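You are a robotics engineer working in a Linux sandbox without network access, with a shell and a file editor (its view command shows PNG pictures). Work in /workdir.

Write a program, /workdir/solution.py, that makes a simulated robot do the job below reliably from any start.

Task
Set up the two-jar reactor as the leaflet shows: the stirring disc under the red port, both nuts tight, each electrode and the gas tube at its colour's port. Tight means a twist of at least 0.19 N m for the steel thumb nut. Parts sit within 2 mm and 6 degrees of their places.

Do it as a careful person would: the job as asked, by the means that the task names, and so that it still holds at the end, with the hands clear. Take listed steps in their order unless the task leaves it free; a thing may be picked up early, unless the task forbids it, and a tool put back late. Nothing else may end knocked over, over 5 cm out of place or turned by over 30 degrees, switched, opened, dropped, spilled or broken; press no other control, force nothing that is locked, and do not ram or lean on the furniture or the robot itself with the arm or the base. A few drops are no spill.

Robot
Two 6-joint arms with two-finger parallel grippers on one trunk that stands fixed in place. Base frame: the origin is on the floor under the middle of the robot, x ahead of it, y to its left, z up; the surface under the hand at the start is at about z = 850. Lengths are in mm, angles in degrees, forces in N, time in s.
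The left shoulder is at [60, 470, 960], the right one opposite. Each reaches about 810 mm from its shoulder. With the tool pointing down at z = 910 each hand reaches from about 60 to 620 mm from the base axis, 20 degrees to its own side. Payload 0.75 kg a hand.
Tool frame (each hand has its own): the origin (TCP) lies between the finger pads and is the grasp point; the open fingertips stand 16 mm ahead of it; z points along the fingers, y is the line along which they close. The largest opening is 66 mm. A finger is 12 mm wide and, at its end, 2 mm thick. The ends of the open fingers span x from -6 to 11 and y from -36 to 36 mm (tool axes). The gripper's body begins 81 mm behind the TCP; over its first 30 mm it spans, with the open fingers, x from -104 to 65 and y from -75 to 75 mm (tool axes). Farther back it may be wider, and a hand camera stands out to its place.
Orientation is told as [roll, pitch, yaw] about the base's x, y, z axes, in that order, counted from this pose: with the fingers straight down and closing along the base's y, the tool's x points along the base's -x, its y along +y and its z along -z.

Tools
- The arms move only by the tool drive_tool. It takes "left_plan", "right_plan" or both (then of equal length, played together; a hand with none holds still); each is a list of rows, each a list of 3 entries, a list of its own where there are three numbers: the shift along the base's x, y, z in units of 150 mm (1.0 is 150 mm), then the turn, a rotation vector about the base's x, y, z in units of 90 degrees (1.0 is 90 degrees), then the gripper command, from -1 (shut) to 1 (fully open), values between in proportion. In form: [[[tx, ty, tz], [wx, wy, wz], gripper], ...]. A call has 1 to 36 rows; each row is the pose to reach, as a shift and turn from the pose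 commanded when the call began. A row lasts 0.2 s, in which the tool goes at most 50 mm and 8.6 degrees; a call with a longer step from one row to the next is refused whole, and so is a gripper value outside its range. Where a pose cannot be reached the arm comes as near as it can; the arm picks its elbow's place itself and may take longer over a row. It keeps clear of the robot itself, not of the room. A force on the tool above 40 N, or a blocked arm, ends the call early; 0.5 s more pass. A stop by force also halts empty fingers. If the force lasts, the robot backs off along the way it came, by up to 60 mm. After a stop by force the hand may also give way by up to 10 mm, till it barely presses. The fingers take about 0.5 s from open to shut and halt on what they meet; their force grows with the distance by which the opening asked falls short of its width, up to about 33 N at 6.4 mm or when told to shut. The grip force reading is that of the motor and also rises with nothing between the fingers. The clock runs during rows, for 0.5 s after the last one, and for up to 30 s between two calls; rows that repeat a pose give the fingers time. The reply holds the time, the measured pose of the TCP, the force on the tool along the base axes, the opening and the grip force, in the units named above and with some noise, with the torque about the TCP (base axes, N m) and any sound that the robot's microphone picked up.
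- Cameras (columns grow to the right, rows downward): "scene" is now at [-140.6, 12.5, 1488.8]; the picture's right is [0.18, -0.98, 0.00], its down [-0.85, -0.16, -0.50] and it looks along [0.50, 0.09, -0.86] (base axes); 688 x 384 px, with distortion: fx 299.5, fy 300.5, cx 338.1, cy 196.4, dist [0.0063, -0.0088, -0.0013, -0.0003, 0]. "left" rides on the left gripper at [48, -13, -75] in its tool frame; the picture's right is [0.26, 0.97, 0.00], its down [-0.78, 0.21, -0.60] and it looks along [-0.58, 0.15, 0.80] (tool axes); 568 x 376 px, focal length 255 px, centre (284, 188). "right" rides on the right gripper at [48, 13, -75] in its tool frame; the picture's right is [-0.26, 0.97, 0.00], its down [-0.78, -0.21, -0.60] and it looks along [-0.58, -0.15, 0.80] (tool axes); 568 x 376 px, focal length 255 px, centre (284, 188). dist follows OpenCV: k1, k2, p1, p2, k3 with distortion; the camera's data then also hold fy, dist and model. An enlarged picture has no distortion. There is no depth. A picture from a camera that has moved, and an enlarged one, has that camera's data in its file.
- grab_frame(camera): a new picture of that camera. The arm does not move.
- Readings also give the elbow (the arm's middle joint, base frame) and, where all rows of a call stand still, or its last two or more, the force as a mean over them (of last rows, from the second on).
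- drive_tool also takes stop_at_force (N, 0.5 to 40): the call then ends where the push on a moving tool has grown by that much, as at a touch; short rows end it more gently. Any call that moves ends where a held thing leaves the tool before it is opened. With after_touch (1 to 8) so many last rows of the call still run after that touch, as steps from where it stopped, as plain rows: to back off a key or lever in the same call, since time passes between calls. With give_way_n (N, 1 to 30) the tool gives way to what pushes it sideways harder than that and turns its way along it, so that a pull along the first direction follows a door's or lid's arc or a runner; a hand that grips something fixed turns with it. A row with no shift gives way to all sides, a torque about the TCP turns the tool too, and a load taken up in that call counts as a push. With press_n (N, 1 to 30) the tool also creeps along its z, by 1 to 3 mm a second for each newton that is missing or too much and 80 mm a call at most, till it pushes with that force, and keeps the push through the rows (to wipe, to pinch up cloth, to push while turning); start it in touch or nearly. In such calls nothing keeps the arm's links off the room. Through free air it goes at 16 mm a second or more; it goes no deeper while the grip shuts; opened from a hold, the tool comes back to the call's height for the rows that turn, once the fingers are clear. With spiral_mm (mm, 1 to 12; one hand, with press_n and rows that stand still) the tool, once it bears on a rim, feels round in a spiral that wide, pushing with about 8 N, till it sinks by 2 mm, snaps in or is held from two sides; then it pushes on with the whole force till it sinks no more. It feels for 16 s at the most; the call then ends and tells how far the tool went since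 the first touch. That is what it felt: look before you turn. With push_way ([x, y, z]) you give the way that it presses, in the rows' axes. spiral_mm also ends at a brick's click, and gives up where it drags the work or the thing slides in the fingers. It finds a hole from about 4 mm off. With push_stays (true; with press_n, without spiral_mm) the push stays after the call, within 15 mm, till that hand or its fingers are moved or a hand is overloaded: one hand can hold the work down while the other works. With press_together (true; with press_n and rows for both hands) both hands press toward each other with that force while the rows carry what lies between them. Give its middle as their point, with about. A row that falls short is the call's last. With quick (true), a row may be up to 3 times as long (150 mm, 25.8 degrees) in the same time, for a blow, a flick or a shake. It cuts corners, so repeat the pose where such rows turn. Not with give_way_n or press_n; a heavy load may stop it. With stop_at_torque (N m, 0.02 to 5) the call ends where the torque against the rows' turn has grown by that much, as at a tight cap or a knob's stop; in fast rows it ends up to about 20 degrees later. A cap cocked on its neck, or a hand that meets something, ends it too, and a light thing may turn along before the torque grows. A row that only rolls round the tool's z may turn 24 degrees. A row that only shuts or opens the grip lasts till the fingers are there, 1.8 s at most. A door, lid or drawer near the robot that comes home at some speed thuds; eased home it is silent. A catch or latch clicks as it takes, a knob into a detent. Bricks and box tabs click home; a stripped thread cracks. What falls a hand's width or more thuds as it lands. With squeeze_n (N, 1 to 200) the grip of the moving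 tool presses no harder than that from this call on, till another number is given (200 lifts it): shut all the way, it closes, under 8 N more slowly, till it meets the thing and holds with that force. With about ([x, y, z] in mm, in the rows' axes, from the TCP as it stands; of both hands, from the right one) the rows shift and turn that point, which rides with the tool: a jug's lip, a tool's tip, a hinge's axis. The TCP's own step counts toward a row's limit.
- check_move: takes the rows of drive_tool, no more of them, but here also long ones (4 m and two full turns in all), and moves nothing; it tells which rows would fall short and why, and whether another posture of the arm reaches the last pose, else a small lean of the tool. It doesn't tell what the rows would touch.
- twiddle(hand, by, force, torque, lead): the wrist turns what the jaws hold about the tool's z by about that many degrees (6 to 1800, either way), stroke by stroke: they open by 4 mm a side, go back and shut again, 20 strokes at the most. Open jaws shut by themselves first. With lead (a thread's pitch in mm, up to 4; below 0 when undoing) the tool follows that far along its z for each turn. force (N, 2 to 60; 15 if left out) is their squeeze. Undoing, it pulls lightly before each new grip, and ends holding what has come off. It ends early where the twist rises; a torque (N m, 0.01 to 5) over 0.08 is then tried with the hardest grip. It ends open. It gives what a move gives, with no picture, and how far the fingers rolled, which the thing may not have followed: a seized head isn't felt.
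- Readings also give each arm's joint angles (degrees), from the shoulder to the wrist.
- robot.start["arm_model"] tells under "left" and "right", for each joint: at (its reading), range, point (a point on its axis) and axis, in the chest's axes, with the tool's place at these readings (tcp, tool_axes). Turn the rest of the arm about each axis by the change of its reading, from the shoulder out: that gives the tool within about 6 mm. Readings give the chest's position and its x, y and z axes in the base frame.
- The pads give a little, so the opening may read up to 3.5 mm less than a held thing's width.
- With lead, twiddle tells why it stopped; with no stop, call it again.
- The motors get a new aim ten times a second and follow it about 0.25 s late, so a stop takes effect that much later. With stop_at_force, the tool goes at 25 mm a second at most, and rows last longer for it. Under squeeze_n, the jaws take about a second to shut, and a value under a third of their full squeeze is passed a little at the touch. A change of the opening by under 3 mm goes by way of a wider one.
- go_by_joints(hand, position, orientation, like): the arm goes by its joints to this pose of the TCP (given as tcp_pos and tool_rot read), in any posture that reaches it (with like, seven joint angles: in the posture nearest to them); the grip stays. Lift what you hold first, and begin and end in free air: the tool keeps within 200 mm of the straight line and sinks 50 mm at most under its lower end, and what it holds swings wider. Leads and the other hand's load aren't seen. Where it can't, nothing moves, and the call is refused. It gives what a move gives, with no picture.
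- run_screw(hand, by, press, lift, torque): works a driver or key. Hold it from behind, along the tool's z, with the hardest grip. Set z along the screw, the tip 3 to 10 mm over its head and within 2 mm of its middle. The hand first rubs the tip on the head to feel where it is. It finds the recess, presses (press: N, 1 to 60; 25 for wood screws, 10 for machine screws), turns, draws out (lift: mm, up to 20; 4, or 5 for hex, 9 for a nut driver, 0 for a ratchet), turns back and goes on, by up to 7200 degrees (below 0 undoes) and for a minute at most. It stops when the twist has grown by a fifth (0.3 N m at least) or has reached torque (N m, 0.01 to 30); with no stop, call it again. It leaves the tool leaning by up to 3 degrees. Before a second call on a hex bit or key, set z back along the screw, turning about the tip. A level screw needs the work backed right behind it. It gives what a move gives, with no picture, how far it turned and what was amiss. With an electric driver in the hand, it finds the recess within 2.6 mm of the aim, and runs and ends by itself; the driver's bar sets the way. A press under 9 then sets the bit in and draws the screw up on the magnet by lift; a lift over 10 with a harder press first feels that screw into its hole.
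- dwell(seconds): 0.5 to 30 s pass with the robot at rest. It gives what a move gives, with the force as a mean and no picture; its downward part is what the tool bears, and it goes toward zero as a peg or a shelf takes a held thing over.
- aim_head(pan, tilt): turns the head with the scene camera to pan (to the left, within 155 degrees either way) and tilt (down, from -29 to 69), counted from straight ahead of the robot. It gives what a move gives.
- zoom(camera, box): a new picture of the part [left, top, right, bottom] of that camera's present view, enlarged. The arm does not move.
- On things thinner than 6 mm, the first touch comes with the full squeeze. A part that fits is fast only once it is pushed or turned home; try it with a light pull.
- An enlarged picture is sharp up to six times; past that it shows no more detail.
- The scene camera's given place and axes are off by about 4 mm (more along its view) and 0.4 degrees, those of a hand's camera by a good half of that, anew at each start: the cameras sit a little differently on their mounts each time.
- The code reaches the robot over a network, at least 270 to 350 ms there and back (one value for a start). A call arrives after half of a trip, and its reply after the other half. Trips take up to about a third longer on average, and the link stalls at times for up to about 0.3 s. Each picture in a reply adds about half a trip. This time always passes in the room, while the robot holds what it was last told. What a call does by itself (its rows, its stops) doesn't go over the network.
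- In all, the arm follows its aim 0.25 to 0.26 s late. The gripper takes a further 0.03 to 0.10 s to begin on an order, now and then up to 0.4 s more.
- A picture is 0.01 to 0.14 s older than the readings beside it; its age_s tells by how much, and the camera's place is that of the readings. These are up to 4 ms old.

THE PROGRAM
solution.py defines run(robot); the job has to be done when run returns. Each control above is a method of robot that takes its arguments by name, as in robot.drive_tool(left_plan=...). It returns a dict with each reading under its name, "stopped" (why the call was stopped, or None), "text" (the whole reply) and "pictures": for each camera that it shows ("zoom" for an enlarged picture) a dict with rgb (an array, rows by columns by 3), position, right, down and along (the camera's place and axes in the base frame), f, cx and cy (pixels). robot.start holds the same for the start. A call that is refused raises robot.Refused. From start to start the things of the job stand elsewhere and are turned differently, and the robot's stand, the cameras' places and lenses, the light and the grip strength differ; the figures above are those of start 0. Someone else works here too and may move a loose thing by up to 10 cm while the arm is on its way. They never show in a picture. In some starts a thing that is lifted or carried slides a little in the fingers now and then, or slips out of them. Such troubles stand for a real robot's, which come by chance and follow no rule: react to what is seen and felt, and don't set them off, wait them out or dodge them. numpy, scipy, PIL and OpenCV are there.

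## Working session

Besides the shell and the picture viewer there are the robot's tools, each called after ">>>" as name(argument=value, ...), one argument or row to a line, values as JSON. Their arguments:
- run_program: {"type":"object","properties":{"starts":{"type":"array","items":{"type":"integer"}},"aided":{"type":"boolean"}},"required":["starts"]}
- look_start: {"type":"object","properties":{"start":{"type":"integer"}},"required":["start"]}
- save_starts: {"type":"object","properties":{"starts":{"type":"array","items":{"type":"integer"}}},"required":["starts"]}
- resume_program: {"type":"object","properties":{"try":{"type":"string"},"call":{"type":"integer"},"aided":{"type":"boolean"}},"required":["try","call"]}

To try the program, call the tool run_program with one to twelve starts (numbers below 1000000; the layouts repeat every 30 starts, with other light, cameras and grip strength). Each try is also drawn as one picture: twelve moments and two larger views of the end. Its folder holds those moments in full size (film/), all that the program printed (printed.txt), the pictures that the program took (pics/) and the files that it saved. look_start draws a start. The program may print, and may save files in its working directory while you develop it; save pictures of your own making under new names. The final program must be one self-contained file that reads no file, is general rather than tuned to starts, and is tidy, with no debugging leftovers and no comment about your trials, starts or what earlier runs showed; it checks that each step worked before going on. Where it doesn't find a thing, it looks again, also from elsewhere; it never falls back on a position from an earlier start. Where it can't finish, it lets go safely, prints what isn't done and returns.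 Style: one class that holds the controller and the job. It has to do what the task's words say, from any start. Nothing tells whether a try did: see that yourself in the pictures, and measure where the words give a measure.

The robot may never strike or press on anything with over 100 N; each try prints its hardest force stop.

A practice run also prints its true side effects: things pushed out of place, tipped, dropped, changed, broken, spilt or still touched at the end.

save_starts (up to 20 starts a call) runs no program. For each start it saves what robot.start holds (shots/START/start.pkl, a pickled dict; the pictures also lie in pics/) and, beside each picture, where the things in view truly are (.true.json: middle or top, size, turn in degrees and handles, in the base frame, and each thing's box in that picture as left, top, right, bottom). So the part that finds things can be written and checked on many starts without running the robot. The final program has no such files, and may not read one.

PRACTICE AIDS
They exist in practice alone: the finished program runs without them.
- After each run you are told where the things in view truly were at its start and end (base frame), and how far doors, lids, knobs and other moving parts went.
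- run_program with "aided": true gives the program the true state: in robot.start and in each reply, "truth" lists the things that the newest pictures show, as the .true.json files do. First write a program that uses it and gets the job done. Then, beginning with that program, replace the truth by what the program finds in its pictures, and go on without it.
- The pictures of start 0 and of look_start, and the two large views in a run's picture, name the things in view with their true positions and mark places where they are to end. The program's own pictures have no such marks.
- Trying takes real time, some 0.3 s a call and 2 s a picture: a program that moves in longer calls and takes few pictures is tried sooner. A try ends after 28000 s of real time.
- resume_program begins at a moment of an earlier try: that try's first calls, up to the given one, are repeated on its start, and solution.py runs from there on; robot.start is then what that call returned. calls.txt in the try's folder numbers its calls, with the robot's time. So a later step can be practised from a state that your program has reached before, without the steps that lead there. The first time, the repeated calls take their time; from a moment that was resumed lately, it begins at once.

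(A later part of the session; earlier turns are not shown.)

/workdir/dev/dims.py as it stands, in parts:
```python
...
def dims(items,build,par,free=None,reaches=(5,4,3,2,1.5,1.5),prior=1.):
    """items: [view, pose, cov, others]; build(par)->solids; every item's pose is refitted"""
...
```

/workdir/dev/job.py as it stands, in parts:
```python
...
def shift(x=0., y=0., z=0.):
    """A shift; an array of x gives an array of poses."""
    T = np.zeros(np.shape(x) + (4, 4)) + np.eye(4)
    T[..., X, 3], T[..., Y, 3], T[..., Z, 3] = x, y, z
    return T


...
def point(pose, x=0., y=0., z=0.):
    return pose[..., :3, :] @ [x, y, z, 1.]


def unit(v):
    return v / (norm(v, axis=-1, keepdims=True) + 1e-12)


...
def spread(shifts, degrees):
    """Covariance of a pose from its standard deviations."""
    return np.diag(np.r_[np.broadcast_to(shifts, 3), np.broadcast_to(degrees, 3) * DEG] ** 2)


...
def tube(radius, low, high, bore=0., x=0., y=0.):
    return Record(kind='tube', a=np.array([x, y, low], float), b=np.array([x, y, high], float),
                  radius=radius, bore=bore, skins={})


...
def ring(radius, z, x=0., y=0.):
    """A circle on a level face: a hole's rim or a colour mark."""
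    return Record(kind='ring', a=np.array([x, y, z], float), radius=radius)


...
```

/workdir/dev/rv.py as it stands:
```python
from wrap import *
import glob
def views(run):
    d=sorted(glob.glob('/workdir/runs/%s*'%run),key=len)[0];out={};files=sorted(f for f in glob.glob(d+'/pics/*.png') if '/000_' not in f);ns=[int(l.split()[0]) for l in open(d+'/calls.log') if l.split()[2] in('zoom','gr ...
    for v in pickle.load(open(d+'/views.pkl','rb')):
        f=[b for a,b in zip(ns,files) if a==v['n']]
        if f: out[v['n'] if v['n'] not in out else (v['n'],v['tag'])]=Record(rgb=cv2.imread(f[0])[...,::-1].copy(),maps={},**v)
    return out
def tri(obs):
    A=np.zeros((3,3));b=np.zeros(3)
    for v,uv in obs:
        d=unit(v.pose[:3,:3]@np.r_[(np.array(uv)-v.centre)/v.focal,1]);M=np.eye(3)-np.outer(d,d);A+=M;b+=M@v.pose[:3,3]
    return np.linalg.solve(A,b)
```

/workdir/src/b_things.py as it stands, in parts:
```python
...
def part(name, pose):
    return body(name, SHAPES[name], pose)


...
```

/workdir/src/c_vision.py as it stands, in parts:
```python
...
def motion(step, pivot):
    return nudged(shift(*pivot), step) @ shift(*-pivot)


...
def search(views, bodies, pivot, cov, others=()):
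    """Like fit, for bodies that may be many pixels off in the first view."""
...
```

View /workdir/pics/m.png

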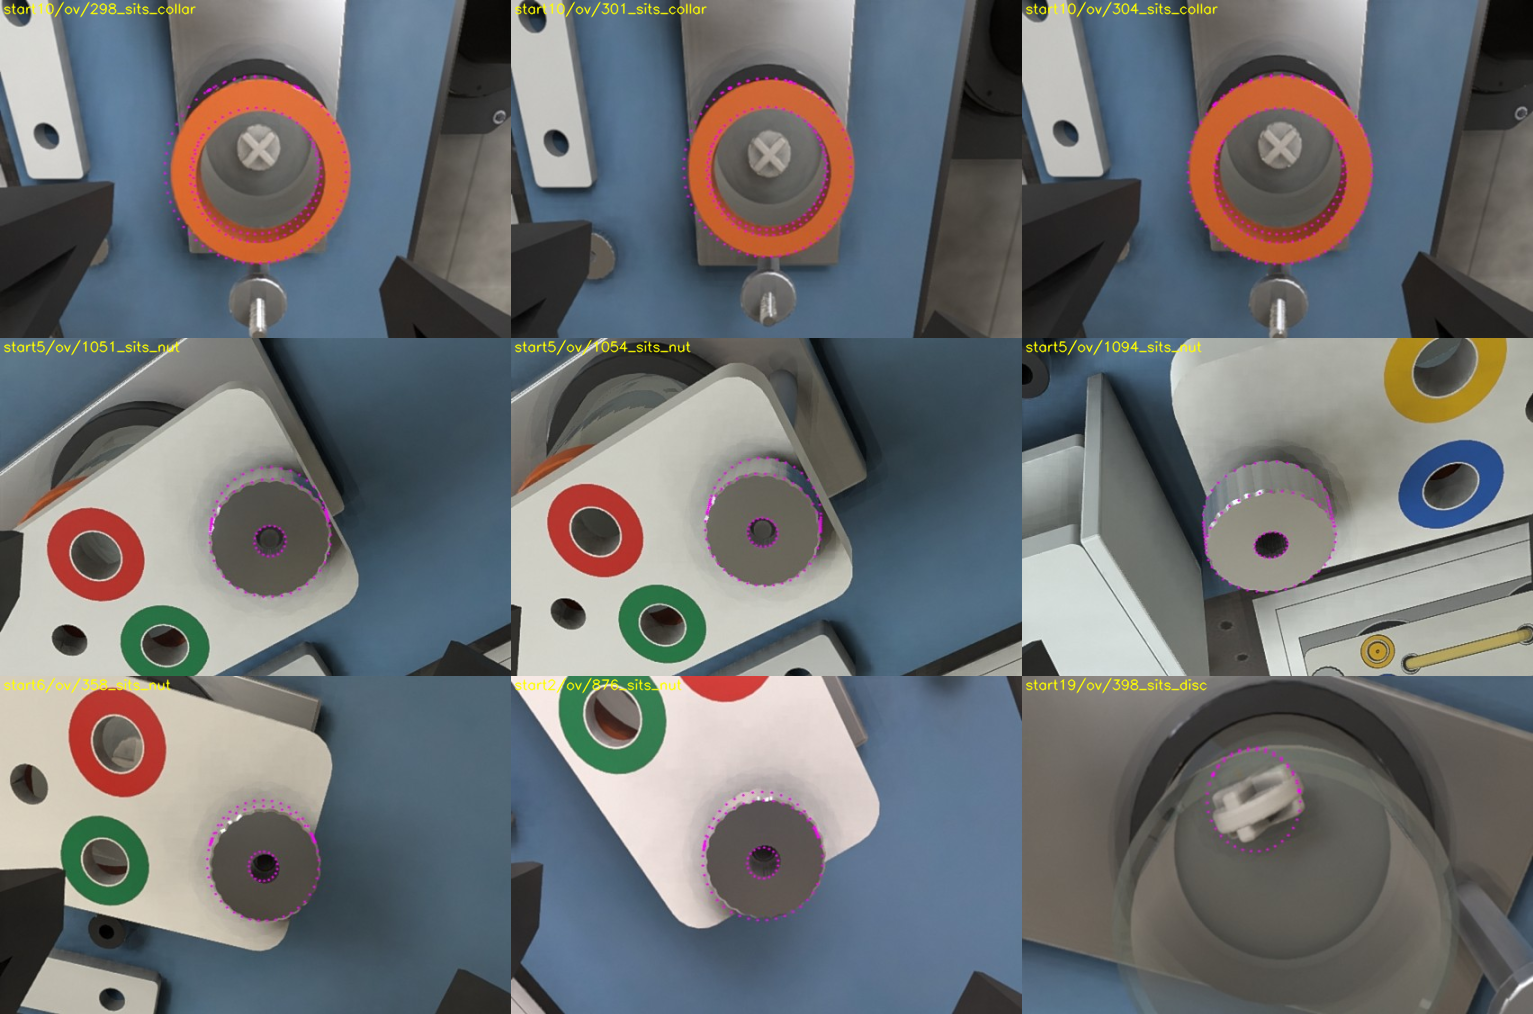

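```bash
cd /workdir/dev; cat > t_sit.py <<'E'
from dims import *
items=[];out={}
for d in sorted(glob.glob('/workdir/runs/024*')):
    name=os.path.basename(d)
    for k,v in views(name).items():
        if v.tag.startswith('sits_') and v.tag!='sits_disc':
            n,pose=v.bodies[0];f=search([v],[part(n,pose)],point(pose),spread((1.3,1.3,2.5),(2,2,.5)))
            T=motion(f.step,point(pose))@pose;ray=unit(v.pose[:3,3]-point(T))
            out.setdefault(n,[]).append('%s:%d %.2f z%.1f a%d'%(name[9:],v.n,f.score,T[2,3],np.arccos(ray[2])/DEG));v.maps.clear()
            if n=='nut' and f.score>.45 and len(items)<24 and abs(T[2,3]-108.3)<2.6: items.append([v,shift(*T[:2,3],108.3),spread((1,1,.2),.5),[]])
for n in out: print(n,' | '.join(out[n][:40]))
def build(p): return [rod((0,0,0),(0,0,4.5),6),tube(p.r,p.low,p.top),ring(p.bore,p.top)]
dims(items,build,dict(r=12.7,low=4.5,top=13.,bore=3.3),['r','low','top','bore'])
E
python3 t_sit.py
```

```text
jar 0:108 0.20 z12.8 a15 | 0:111 0.32 z14.0 a10 | 0:170 0.72 z13.6 a21 | 0:221 0.75 z13.6 a13 | 10:155 0.76 z14.1 a25 | 10:204 0.69 z14.6 a13 | 19:334 0.68 z14.0 a14 | 19:371 0.65 z13.8 a13 | 2:226 0.80 z14.3 a31 | 2:705 0.80 z13.8 a13 | 5:161 0.07 z16.3 a27 | 5:208 0.07 z14.6 a10 | 6:146 0.68 z14.2 a21 | 6:198 0.72 z13.9 a12
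collar 0:278 0.79 z76.4 a32 | 0:312 0.81 z76.1 a18 | 10:266 0.74 z76.4 a37 | 10:298 0.83 z76.8 a12 | 10:301 0.85 z77.1 a8 | 10:304 0.79 z77.1 a12 | 2:763 0.77 z76.8 a42 | 2:798 0.78 z76.5 a13 | 5:266 0.16 z75.9 a41 | 5:299 0.16 z76.2 a19 | 6:256 0.77 z76.5 a31 | 6:286 0.79 z76.6 a18
lid 0:349 0.93 z92.6 a25 | 10:349 0.88 z92.6 a24 | 10:352 0.79 z93.0 a28 | 10:356 0.86 z92.9 a36 | 2:837 0.97 z92.7 a12 | 2:840 0.95 z92.1 a14 | 2:844 0.89 z92.9 a38 | 5:347 0.08 z92.6 a34 | 6:319 0.92 z92.5 a24
nut 0:411 0.64 z107.6 a25 | 0:414 0.68 z107.3 a20 | 0:417 0.65 z108.5 a18 | 0:507 0.62 z101.7 a18 | 0:540 0.64 z107.1 a29 | 0:543 0.69 z107.2 a23 | 0:546 0.58 z108.0 a29 | 0:549 0.70 z107.8 a24 | 0:552 0.59 z106.2 a18 | 0:555 0.70 z106.1 a13 | 0:650 0.59 z100.4 a16 | 0:653 0.67 z100.0 a13 | 0:656 0.62 z99.3 a19 | 0:659 0.70 z100.3 a13 | 0:704 0.58 z99.4 a17 | 0:707 0.71 z99.8 a13 | 10:370 0.12 z108.8 a40 | 10:373 0.08 z108.8 a38 | 10:436 0.67 z105.2 a24 | 10:439 0.62 z105.5 a20 | 10:442 0.62 z105.7 a25 | 10:445 0.63 z105.7 a20 | 2:876 0.50 z106.4 a15 | 2:879 0.70 z108.2 a6 | 2:882 0.56 z107.0 a9 | 2:885 0.66 z108.0 a5 | 2:888 0.56 z108.1 a18 | 2:891 0.60 z107.7 a24 | 2:894 0.54 z107.9 a19 | 2:897 0.62 z107.7 a23 | 5:394 0.32 z109.2 a13 | 5:397 0.48 z105.7 a23 | 5:400 0.14 z108.0 a27 | 5:403 0.16 z107.2 a22 | 5:679 0.08 z108.2 a5 | 5:682 0.17 z107.8 a10 | 5:953 0.12 z104.2 a44 | 5:956 0.09 z108.0 a43 | 5:959 0.06 z106.1 a16 | 5:962 0.08 z105.6 a23
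bushing 0:742 0.83 z93.7 a16 | 0:773 0.81 z92.7 a20 | 0:809 0.84 z91.3 a5 | 0:812 0.94 z91.2 a7 | 0:815 0.90 z91.6 a5 | 0:818 0.91 z91.1 a7 | 5:1246 0.16 z93.5 a21 | 5:1280 0.16 z92.5 a18 | 5:1318 0.03 z92.3 a3 | 5:1321 0.28 z92.8 a7 | 5:1324 0.06 z92.4 a5 | 5:1327 0.15 z92.5 a7
{'r': '12.64~0.05', 'low': '3.37~0.49', 'top': '12.51~0.42', 'bore': '3.28~0.04'} score 0.57
```

```bash
cd /workdir; wc -l src/*.py dev/*.py wrap.py 2>/dev/null; cat src/a_geometry.py
```

```text
   350 src/a_geometry.py
   222 src/b_things.py
   344 src/c_vision.py
   444 src/d_robot.py
   534 src/e_handling.py
    80 dev/base.py
    23 dev/dims.py
  1894 dev/job.py
    17 dev/lay.py
    43 dev/m_finger.py
    31 dev/m_lid.py
    16 dev/m_stand.py
    21 dev/m_world.py
     9 dev/m_world2.py
    24 dev/m_world3.py
     2 dev/mk.py
     6 dev/ov.py
    13 dev/plot.py
    17 dev/replay.py
    13 dev/rv.py
    69 dev/shape.py
    19 dev/sheet.py
    76 dev/sim.py
    10 dev/t_first.py
    21 dev/t_hint.py
    14 dev/t_jar.py
    25 dev/t_kin.py
    11 dev/t_look.py
    16 dev/t_scene.py
    21 dev/t_see.py
     5 dev/t_see2.py
    13 dev/t_sit.py
    12 dev/t_x.py
    10 dev/t_y.py
   121 dev/vis.py
    81 dev/wrap.py
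  4627 total
"""Sets up the two-jar reactor.

Lengths are in mm, poses are 4 x 4 matrices. The work frame has its origin on the mat under the
middle of the stand, x away from the robot, y to the left and z up. The joint readings are off by
some degrees, so each arm is calibrated against the set-up board in every picture that it takes.
"""
from contextlib import suppress
from functools import cache
from types import SimpleNamespace as Record

import cv2
import numpy as np
from numpy.linalg import inv, norm
from scipy.spatial.transform import Rotation

cv2.setNumThreads(1)

DEG = np.pi / 180
X, Y, Z = 0, 1, 2
UP = np.array([0., 0., 1.])


# ---------------------------------------------------------------- poses

def shift(x=0., y=0., z=0.):
    """A shift; an array of x gives an array of poses."""
    T = np.zeros(np.shape(x) + (4, 4)) + np.eye(4)
    T[..., X, 3], T[..., Y, 3], T[..., Z, 3] = x, y, z
    return T


def spin(axis, angle):
    """A turn about a coordinate axis; an array of angles gives an array of poses."""
    i, j = (axis + 1) % 3, (axis + 2) % 3
    T = np.tile(np.eye(4), np.shape(angle) + (1, 1))
    T[..., i, i] = T[..., j, j] = np.cos(angle)
    T[..., j, i] = np.sin(angle)
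    T[..., i, j] = -np.sin(angle)
    return T


@cache
def compass(count):
    """That many turns about z, evenly spread."""
    return spin(Z, np.arange(count) * 2 * np.pi / count)


def framed(axes, place):
    T = shift(*place)
    T[:3, :3] = Rotation.from_matrix(axes).as_matrix()
    return T


def gap(goal, pose):
    """The shift and the rotation vector that take pose to goal."""
    turn = Rotation.from_matrix(goal[:3, :3] @ pose[:3, :3].T).as_rotvec()
    return np.r_[goal[:3, 3] - pose[:3, 3], turn]


def nudged(pose, step):
    """The pose after a shift and a turn about its own origin, both in the outer axes."""
    T = shift(*(pose[:3, 3] + step[:3]))
    T[:3, :3] = cv2.Rodrigues(np.array(step[3:], float))[0] @ pose[:3, :3]
    return T


def carry(pose, points):
    return points @ pose[..., :3, :3].swapaxes(-1, -2) + pose[..., None, :3, 3]


def point(pose, x=0., y=0., z=0.):
    return pose[..., :3, :] @ [x, y, z, 1.]


def unit(v):
    return v / (norm(v, axis=-1, keepdims=True) + 1e-12)


def lean(pose):
    """Degrees between the pose's z and the vertical."""
    return np.arccos(np.clip(pose[..., 2, 2], -1, 1)) / DEG


def spread(shifts, degrees):
    """Covariance of a pose from its standard deviations."""
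    return np.diag(np.r_[np.broadcast_to(shifts, 3), np.broadcast_to(degrees, 3) * DEG] ** 2)


def turned_spread(cov, pose):
    """A covariance told in the axes of pose, in the outer axes."""
    R = np.kron(np.eye(2), pose[:3, :3])
    return R @ cov @ R.T


# ---------------------------------------------------------------- solids

def tube(radius, low, high, bore=0., x=0., y=0.):
    return Record(kind='tube', a=np.array([x, y, low], float), b=np.array([x, y, high], float),
                  radius=radius, bore=bore, skins={})


def rod(a, b, radius):
    """A cylinder whose ends show no edge."""
    return Record(kind='rod', a=np.array(a, float), b=np.array(b, float), radius=radius, bore=0.,
                  skins={})


def ring(radius, z, x=0., y=0.):
    """A circle on a level face: a hole's rim or a colour mark."""
    return Record(kind='ring', a=np.array([x, y, z], float), radius=radius)


def block(low, high, corner=0.):
    return Record(kind='block', a=np.array(low, float), b=np.array(high, float), corner=corner,
                  normals=np.r_[np.eye(3), -np.eye(3)], bounds=np.r_[high, np.negative(low)],
                  skins={})


def wedge(faces):
    """A convex solid given by rows (normal, bound); it only hides what lies behind it."""
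    faces = np.array(faces, float)
    return Record(kind='wedge', normals=faces[:, :3], bounds=faces[:, 3])


def wire(a, b):
    return Record(kind='wire', a=np.array(a, float), b=np.array(b, float))


def body(name, solids, pose=None):
    return Record(name=name, solids=solids, pose=np.eye(4) if pose is None else pose)


def outline(solids, eye):
    """Points and tangents of the edges and silhouettes of solids, as seen from eye."""
    points, tangents = [], []

    def circle(centre, radius):
        turns = compass(int(11 * radius ** .5))
        points.append(centre + radius * turns[:, :3, X])
        tangents.append(turns[:, :3, Y])

    def line(a, b, trim=0.):
        length = norm(b - a)
        if length > 2 * trim + 1:
            count = int(3 * length ** .5)
            along = trim + (length - 2 * trim) * (np.arange(count)[:, None] + .5) / count
            points.append(a + along * (b - a) / length)
            tangents.append(np.tile((b - a) / length, (count, 1)))

    for s in solids:
        if s.kind == 'ring':
            circle(s.a, s.radius)
        elif s.kind == 'wire':
            line(s.a, s.b)
        elif s.kind == 'block':
            for k in range(3):
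                for first in (s.a, s.b):
                    for second in (s.a, s.b):
                        ends = np.array([s.a, s.b])
                        ends[:, k - 1], ends[:, k - 2] = first[k - 1], second[k - 2]
                        line(*ends, s.corner)
        elif s.kind in ('tube', 'rod'):
            if s.kind == 'tube':
                for radius in filter(None, (s.radius, s.bore)):
                    circle(s.a, radius)
                    circle(s.b, radius)
            axis = unit(s.b - s.a)
            side = eye - s.a - (eye - s.a) @ axis * axis
            c = s.radius / (norm(side) + 1e-9)
            if c < 1:
                across = np.cross(axis, unit(side)) * (1 - c * c) ** .5
                for offset in (c * unit(side) + across, c * unit(side) - across):
                    line(s.a + s.radius * offset, s.b + s.radius * offset)
    return np.vstack(points), np.vstack(tangents)


def hidden(bodies, eye, points):
    """Which points some body hides from eye."""
    covered = np.zeros(len(points), bool)
    for b in bodies:
        back = inv(b.pose)
        start = point(back, *eye)
        rays = carry(back, points) - start
        length = norm(rays, axis=1)
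        rays /= length[:, None]
        for s in b.solids:
            if s.kind in ('block', 'wedge'):
                slope = rays @ s.normals.T + 1e-9
                cross = (s.bounds - s.normals @ start) / slope
                enter = np.where(slope < 0, cross, 0).max(1)
                leave = np.where(slope > 0, cross, length[:, None]).min(1)
                covered |= np.minimum(leave, length) - np.maximum(enter, 0) > .4
            elif s.kind in ('tube', 'rod'):
                axis = unit(s.b - s.a)
                height, slope = (start - s.a) @ axis, rays @ axis + 1e-9
                ends = np.sort([-height / slope, (norm(s.b - s.a) - height) / slope], axis=0)
                enter, leave = np.maximum(ends[0], 0), np.minimum(ends[1], length)
                side, flat = start - s.a - height * axis, rays - slope[:, None] * axis
                A, B = (flat * flat).sum(1) + 1e-12, flat @ side
                radii = np.array([[s.radius - .05], [s.bore + .05]])
                root = np.sqrt(np.maximum(B * B - A * (side @ side - radii ** 2), 0))
                inside = np.minimum((root - B) / A, leave) - np.maximum((-root - B) / A, enter)
                covered |= inside[0] - np.maximum(inside[1], 0) > .4
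    return covered


def skin(solids, step):
    """Points on the surfaces of solids, about step apart."""
    def spaced(low, high):
        return np.linspace(low, high, int(np.ceil(abs(high - low) / step)) + 1)

    def surface(s):
        if s.kind == 'block':
            lines = list(map(spaced, s.a, s.b))
            faces = [lines[:k] + [[s.a[k], s.b[k]]] + lines[k + 1:] for k in range(3)]
            return [np.stack(np.meshgrid(*face), -1).reshape(-1, 3) for face in faces]
        axis = unit(s.b - s.a)
        u = unit(np.cross(axis, [1, .001, 0]))
        t = np.linspace(0, 2 * np.pi, 4 * max(2, int(1.8 * s.radius / step)), endpoint=False)
        radial = np.cos(t)[:, None] * u + np.sin(t)[:, None] * np.cross(axis, u)
        return ([s.a + h * axis + s.radius * radial for h in spaced(0, norm(s.b - s.a))]
                + [end + r * radial for end in (s.a, s.b) for r in spaced(s.bore, s.radius)])

    solids = [s for s in solids if s.kind in ('block', 'tube', 'rod')]
    for s in solids:
        if step not in s.skins:
            s.skins[step] = np.vstack(surface(s))
    return np.vstack([s.skins[step] for s in solids])


# ---------------------------------------------------------------- the arm and its hand

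SIDES = {'left': 1, 'right': -1}
AXES = (Z, Y, Y, Z, Y, Z)
LINKS = np.array([[0, 0, 0], [59.55, 0, 300], [0, 0, 300], [0, 0, 0], [0, 0, 0], [0, 0, 199.7]])
JOINT_RANGE = np.array([[-120, -95, 32, -160, 14, -165], [120, 64, 170, 160, 120, 165]]) * DEG
FRICTION_LAG = np.array([.17, .6, .33, .12, .12, .12]) * DEG
EASY_REACH = 580.
DOWN = spin(Y, np.pi)
WIDEST = 66.
FINGER_TIP = 16.
PAD_MIDDLE = 3.7
FINGER_EDGE = 8.6

# An arm's errors: 6 joint offsets, 7 link shifts, the base's and the tool's turn, and a small
# remainder of the pose that holds only near the present posture.
OFFSETS, SHIFTS, BASE_TURN, TOOL_TURN, REMAINDER = (
    slice(0, 6), slice(6, 27), slice(27, 30), slice(30, 33), slice(33, 39))
ERROR_SIZES = np.r_[[3 * DEG] * 6, [10] * 3, [2.5] * 15, [3] * 3, [.4 * DEG] * 3, [.3 * DEG] * 3,
                    [.4] * 3, [.12 * DEG] * 3]


def forward(joints, errors=np.zeros(39)):
    """The tool's pose from the shoulder, and how it changes with each of the errors."""
    shifts = errors[SHIFTS].reshape(7, 3)
    frames = [nudged(np.eye(4), np.r_[shifts[0], errors[BASE_TURN]])]
    pivots = []
    for axis, angle, link in zip(AXES, joints + errors[OFFSETS], LINKS + shifts[1:]):
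        pivots.append((frames[-1][:3, axis], frames[-1][:3, 3]))
        frames.append(frames[-1] @ spin(axis, angle) @ shift(*link))
    tool = frames[-1] @ nudged(np.eye(4), np.r_[0, 0, 0, errors[TOOL_TURN]])
    pivots += [(axis, shifts[0]) for axis in np.eye(3)]
    axes, centres = np.array(pivots).swapaxes(0, 1)
    swings = np.c_[np.cross(axes, tool[:3, 3] - centres), axes].T
    slopes = np.zeros((6, 39))
    slopes[:, OFFSETS], slopes[:, BASE_TURN] = swings[:, :6], swings[:, 6:]
    slopes[:3, SHIFTS] = np.hstack([frame[:3, :3] for frame in frames])
    slopes[3:, TOOL_TURN] = tool[:3, :3]
    slopes[:, REMAINDER] = np.eye(6)
    return nudged(tool, errors[REMAINDER]), slopes


def inverse(tool):
    """Joint angles, elbow up, for tool poses told from the shoulder."""
    upper, fore = norm(LINKS[1]), norm(LINKS[2])
    bend = np.arctan2(LINKS[1, X], LINKS[1, Z])
    wrist = point(tool, z=-LINKS[5, Z])
    span = norm(wrist, axis=-1)
    waist = np.arctan2(wrist[..., Y], wrist[..., X])
    slant = np.arccos(wrist[..., Z] / span)
    spare = (upper ** 2 - fore ** 2) / span
    shoulder = slant - np.arccos(np.clip((span + spare) / (2 * upper), -1, 1)) - bend
    forearm = slant + np.arccos(np.clip((span - spare) / (2 * fore), -1, 1))
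    M = spin(Y, -forearm) @ spin(Z, -waist) @ tool
    return np.stack([waist, shoulder, forearm - shoulder, np.arctan2(M[..., 1, 2], M[..., 0, 2]),
                     lean(M) * DEG, np.arctan2(M[..., 2, 1], -M[..., 2, 0])], -1)


def camera_mount(side):
    axes = np.array([[.256, .9667, 0], [-.7756, .2054, -.5968], [-.577, .1527, .8024]])
    if side < 0:
        axes *= [[-1, 1, -1], [1, -1, 1], [1, -1, 1]]
    return framed(axes.T, (47.6, -12.66 * side, -74.8))


def finger_edges(opening):
    """The sharp edges of the fingertips, in the tool frame."""
    edges = []
    for s in (-1, 1):
        front = np.array([8.56, s * (opening / 2 - .11), 16.])
        back = np.array([-1.17, s * (opening / 2 - .11), 16.1])
        outer = front + [0, s * 2.19, 0]
        inner_way, outer_way = np.array([-.361, s * .1, -1]), np.array([.202, s * .428, -1])
        edges += [wire(front - [1.5, 0, 0], back + [1.5, 0, 0]),
                  wire(back + 2 * inner_way, back + 55 * inner_way),
                  wire(outer + 2 * outer_way, outer + 28 * outer_way)]
    return edges


def finger_covers(opening):
    """Convex covers of the fingers, a little too large."""
    return [wedge([[0, 0, 1, 16.6], [0, 0, -1, 85], [-1, 0, .37, 7.8], [1, 0, .29, 13.9],
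                   [0, -s, -.08, -opening / 2 - .7], [0, s, .47, opening / 2 + 10.4]])
            for s in (-1, 1)]


HAND_BODY = skin([block((-18, -75, -105), (18, 75, -81)), block((-33, -38, -140), (25, 38, -81)),
                  block((45, -23, -92), (65, 23, -70)), block((-104, -21, -135), (-50, 21, -86)),
                  rod((0, 0, -140), (0, 0, -235), 36)], 12)


def hand_points(opening):
    """Points on the hand in the tool frame, and the room that each of them likes to have."""
    points = []
    for back in (0, 3, 6, 9, 12, 15, 18, 21, 25, 32, 40, 50, 62, 75, 88):
        low, high = -1.2 - .37 * min(back, 60), 8.6 + .22 * back + .15 * max(back - 32, 0)
        thick = min(2.2 + .45 * back, 26)
        points += [(x, s * (opening / 2 + y), FINGER_TIP - back) for s in (-1, 1)
                   for x in np.linspace(low, min(high, 28), 5) for y in (.1 * back, thick)]
    points = np.r_[points, HAND_BODY]
    return points, np.interp(points[:, Z], [-80, FINGER_TIP], [13, 4])


def straight(start, goal):
    """The straight way between two poses, as a function from 0 to 1."""
    step = gap(goal, start)
    return lambda t: nudged(start, t * step)


def stepped(way, pace, least=1):
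    """Poses along a way, one for each row, that start and stop gently."""
    marks = [way(t) for t in np.linspace(0, 1, 9)]
    steps = np.array([gap(b, a) for a, b in zip(marks, marks[1:])])
    rows = 8 * max(norm(steps[:, :3], axis=1).max() / pace,
                   norm(steps[:, 3:], axis=1).max() / (6 * DEG))
    if rows < .02 and not least:
        return []
    speeds = np.r_[.4, np.ones(int(rows)), .4] if rows > 1 else np.ones(1)
    speeds = np.r_[.4, speeds[1:-1], 1, .4] if speeds.sum() < rows else speeds
    return [way(t) for t in np.cumsum(speeds) / speeds.sum()]
```

```bash
cd /workdir; cat src/b_things.py
```

```text
# ---------------------------------------------------------------- the things of the job

MAT_HEIGHT = 856.
TABLE = -6.
MAT = block((-87.5, -390, TABLE), (127.7, 390, 0), 12)
HOLDER_HOLES = [(102, y) for y in (-50, 0, 50)]
HOLDER_TOP, RACK_TOP = 12., 77.2
BOARD = [MAT, block((88, -70, 0), (116, 70, HOLDER_TOP), 3),
         *[ring(5.8, HOLDER_TOP, *at) for at in HOLDER_HOLES],
         block((19.7, -386, 70), (110, -144, RACK_TOP), 1)]
RACK_SHADE = [wedge([[1, 0, 0, 110], [-1, 0, 0, -21], [0, 1, 0, -144], [0, -1, 0, 386],
                     [0, 0, 1, 70], [0, 0, -1, 0]])]
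LEAFLET = [block((-1, -131, 0), (1, 291, 315))]
LEAFLET_POSE = shift(135) @ spin(Y, 32 * DEG)

WELL_Y, POST_Y, FLOOR, WELL_TOP, POST_TOP, STUD_TOP = 52., 98., 14., 26., 92., 113.4
STAND = [block((-37.4, -109.8, 2), (37.4, 109.8, FLOOR - .8), 1)] + [
    solid for s in (-1, 1) for solid in (
        tube(33.85, FLOOR - .6, WELL_TOP - .3, 28.8, y=s * WELL_Y),
        tube(5, FLOOR - .6, 87.3, y=s * POST_Y), tube(10.9, 87.3, POST_TOP, y=s * POST_Y),
        tube(2.7, POST_TOP, STUD_TOP - .7, y=s * POST_Y))]

PORTS = {'red': (-14, 59), 'green': (14, 59), 'yellow': (-14, -59), 'blue': (14, -59)}
ELECTRODES = ('green', 'red', 'yellow')
LEG_Y, LID_TOP = 39., 10.
LID = [block((-28, -110, 0), (28, 110, LID_TOP), 7)]
LID += [ring(r, LID_TOP, 0, s * y) for s in (-1, 1) for r, y in ((3.5, POST_Y), (4.5, LEG_Y))]
LID += [ring(r, LID_TOP, *at) for at in PORTS.values() for r in (5.7, 11.4)]

ELECTRODE = [tube(3, 0, 72), tube(7, 72, 90), tube(1, 90, 102)]
BRIDGE = [rod((0, -26, 113), (0, 26, 113), 4)] + [
    solid for s in (-1, 1) for solid in (
        tube(4, 0, 62, y=s * LEG_Y), tube(7, 62, 68, y=s * LEG_Y),
        rod((0, s * LEG_Y, 68), (0, s * LEG_Y, 100), 4))]
JAR_BORE = 25.
SHAPES = {
    'jar': [tube(28, .5, 70), ring(JAR_BORE, 70)],
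    'disc': [tube(10, 3, 7)],
    'collar': [rod((0, 0, 0), (0, 0, 7.2), 24.5), tube(29, 7.2, 15, 21)],
    'lid': LID,
    'nut': [rod((0, 0, 0), (0, 0, 4.5), 6), tube(12.8, 4.5, 13), ring(3.3, 13)],
    'bushing': [tube(5.3, 0, 9), tube(8, 9, 18), ring(3.2, 18)],
    'red': ELECTRODE, 'green': ELECTRODE, 'yellow': ELECTRODE,
    'blue': [tube(3, 0, 61), tube(5.2, 61, 70), tube(8, 70, 90), tube(2, 90, 104)],
    'bridge': BRIDGE,
}

# How each part is gripped: its width there, how low on it the fingertips may reach, how far
# behind the tips its middle lies, and how far the tool may lean from the part's axis.
GRIPS = {name: Record(width=w, floor=f, depth=d, lean=l) for names, (w, f, d, l) in {
    ('jar',): (57, 44, 14, 50), ('disc',): (20, 5.5, 2.5, 50), ('collar',): (58, 8, 4, 50),
    ('lid',): (56, 1.5, 5, 40), ('nut',): (26, 3.5, 5.5, 65), ('bushing',): (16, 10.2, 5, 70),
    ('red', 'green', 'yellow'): (14, 74, 8, 70), ('blue',): (16, 73, 8, 70),
    ('bridge',): (8, 105, 8, 50)}.items() for name in names}
LONG_PARTS = ('lid', 'bridge')


def looks(mark, hint, match, colour=None, reach=3, lying=None):
    """How a part is known: a point of it that has to show within reach of a colour, the shares of
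    its outline that have to lie on edges from afar and from near, and how high that point is when
    the part lies on its side.
    """
    return Record(mark=np.array(mark, float), hint=hint, match=match, colour=colour, reach=reach,
                  lying=lying)


LOOKS = {
    'lid': looks((*PORTS['red'], LID_TOP), .4, .6, 'red', 8),
    **{colour: looks((0, 0, 84), .05, .45, colour, lying=7) for colour in PORTS},
    'bridge': looks((0, 0, 113), .05, .4, 'straw', lying=5),
    'collar': looks((0, 0, 15), .3, .5, 'orange', 25),
    'jar': looks((0, 0, 35), .25, .45, lying=28),
    'nut': looks((0, 0, 13), .45, .58),
    'disc': looks((0, 0, 7), .45, .47, 'white'),
    'bushing': looks((0, 0, 12), .25, .58, 'black', 1, lying=8),
}

# Ranges of hue, saturation and value.
COLOURS = {
    'red': [((170, 110, 40), (180, 255, 255)), ((0, 110, 40), (6, 255, 255))],
    'orange': [((4, 130, 60), (17, 255, 255))], 'yellow': [((16, 130, 60), (32, 255, 255))],
    'straw': [((16, 50, 60), (34, 190, 255))], 'green': [((55, 90, 30), (90, 255, 255))],
    'blue': [((104, 130, 40), (122, 255, 255))], 'white': [((0, 0, 90), (180, 70, 255))],
    'black': [((0, 0, 0), (180, 255, 75))],
}
RACK_SLOTS = [(95, y) for y in (-175, -235, -295, -355)]
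SLOTS = {**{colour: [(*at, 7 if colour == 'blue' else 5) for at in RACK_SLOTS] for colour in PORTS},
         'bridge': [(37, -265, 15)], 'bushing': [(*at, 3) for at in HOLDER_HOLES]}
HOVER = 14.
NUT_DROP, PITCH, TIGHT = 6.3, 1., .27
SECOND_MOUTH = {'jar': 6.5, 'blue': 9.}
PECKS = [(0, 0)] * 2 + [(r * np.cos(a * DEG), r * np.sin(a * DEG)) for r, angles in (
    (1.4, (0, 180, 60, 240, 120, 300)), (2.7, (0, 180, 90, 270, 45, 225, 135, 315))) for a in angles]
LID_CLEAR_X = -64.
AWKWARD = 25.
ATTEMPTS = 5
SPARE_SPOTS = [(-64, y) for y in range(-120, 121, 40)] + [
    (x, y) for x in (-60, 0, 60) for y in (180, 250, 320)]


def place(name, seat, depth, tilt=90):
    """A step of the leaflet: a part, its pose on the stand, how far it sinks into it, and the
    tool's tilt up to which the hand's camera sees enough of the part.
    """
    return Record(name=name, seat=seat, depth=depth, tilt=tilt)


LID_SEAT = shift(z=POST_TOP)
STEPS = [
    *[place('jar', shift(0, s * WELL_Y, FLOOR), WELL_TOP - FLOOR) for s in (-1, 1)],
    place('disc', shift(0, WELL_Y, FLOOR + 4), 66),
    *[place('collar', shift(0, s * WELL_Y, POST_TOP - 15), 7) for s in (-1, 1)],
    place('lid', LID_SEAT, STUD_TOP - POST_TOP),
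    *[place('nut', LID_SEAT @ shift(0, s * POST_Y, LID_TOP + NUT_DROP),
            STUD_TOP - POST_TOP - LID_TOP - NUT_DROP) for s in (1, -1)],
    *[place('bushing', LID_SEAT @ shift(*PORTS[colour], LID_TOP - 9), 9) for colour in ELECTRODES],
    *[place(colour, LID_SEAT @ shift(*PORTS[colour], LID_TOP + 9 - 72), 72, 30)
      for colour in ELECTRODES],
    place('blue', LID_SEAT @ shift(*PORTS['blue'], LID_TOP - 70), 70),
    place('bridge', LID_SEAT @ shift(z=LID_TOP - 62), 62)]


def mouth_marks(name):
    """Points round the openings that a part goes into, from the middle between them."""
    apart = {'lid': POST_Y, 'bridge': LEG_Y}.get(name, 0)
    radius = 29 if name in ('jar', 'disc', 'collar') else 9
    circle = point(compass(8), radius)
    return np.r_[circle + [0, apart, 0], circle - [0, apart, 0]]


def part(name, pose):
    return body(name, SHAPES[name], pose)


def extent(thing):
    """Points on a thing, in the work frame."""
    return carry(thing.pose, skin(thing.solids, 8))


def middle(thing):
    points = extent(thing)
    return (points.min(0) + points.max(0)) / 2


def top_of(thing):
    """A point in the middle of a thing, a little under its top."""
    return np.r_[middle(thing)[:2], extent(thing)[:, Z].max() - 8]


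def stands_in_hole(thing):
    return thing.name in (*PORTS, 'bridge') and lean(thing.pose) < 45


def rise(thing):
    """How far a thing has to be lifted to be free of what it stands in."""
    foot = thing.pose[Z, 3]
    rim = RACK_TOP if foot < 20 else POST_TOP + LID_TOP + 9
    return rim + 10 - foot if stands_in_hole(thing) else 30


def overhang(thing, tool):
    """How far the tool has to rise for its fingertips to be level with the thing's top."""
    tips = carry(tool, hand_points(GRIPS[thing.name].width)[0])[:, Z].min()
    return max(extent(thing)[:, Z].max() - tips, 0)


def fits(name, opening):
    """Whether fingers that were told to shut and read this opening hold such a part."""
    return GRIPS[name].width - 5 < opening < GRIPS[name].width + 2


def grasp(name, tilt):
    """The tool's pose on a part, leaning by tilt about the line along which the fingers close."""
    g = GRIPS[name]
    depth = min(g.depth, 4.5) if abs(tilt) > 58 * DEG else g.depth
    height = g.floor + depth * np.cos(tilt) + 4.9 * abs(np.sin(tilt))
    across = spin(Z, np.pi / 2 * (name in LONG_PARTS))
    return (shift(z=height) @ across @ spin(Y, -tilt) @ DOWN
            @ shift(-1 if name == 'nut' else -PAD_MIDDLE, 0, depth - FINGER_TIP))


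# ---------------------------------------------------------------- room to move

CELL, CORNER, CELLS = 1.5, np.array([-450., -780.]), (600, 1040)
MARGINS = np.array([0, 1.5, 3, 4.5, 6, 9, 12, 15, 21])


def cells_of(points):
    """The height map's cells under points, counted row by row."""
    row, column = (np.clip((points[..., k] - CORNER[k]) / CELL, 0, CELLS[k] - 1).astype(int)
                   for k in (X, Y))
    return row * CELLS[Y] + column


def piled(heights, bodies):
    """A height map with the bodies added."""
    heights = heights.copy()
    for b in bodies:
        points = carry(b.pose, skin(b.solids, 1.2))
        np.maximum.at(heights.ravel(), cells_of(points), points[:, Z].astype(np.float32))
    return heights


def widened(heights):
    """The height map grown sideways by each of the margins."""
    layers = [heights]
    for count, step in enumerate(np.diff(MARGINS / CELL).round().astype(int)):
        form = cv2.MORPH_RECT if count == 1 else cv2.MORPH_ELLIPSE
        layers.append(cv2.dilate(layers[-1], cv2.getStructuringElement(form, (2 * step + 1,) * 2)))
    return [layer.ravel() for layer in layers]


def clearance(terrain, points, below=0.):
    """How far each point, lowered by below, is from the terrain sideways; -1 inside it."""
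    cells, heights = cells_of(points), points[..., Z] - below
    near = terrain[-1][cells] >= heights
    cells, heights = cells[near], heights[near]
    room = np.full(near.shape, MARGINS[-1])
    room[near] = np.r_[-1, MARGINS][sum(layer[cells] < heights for layer in terrain)]
    return room
```

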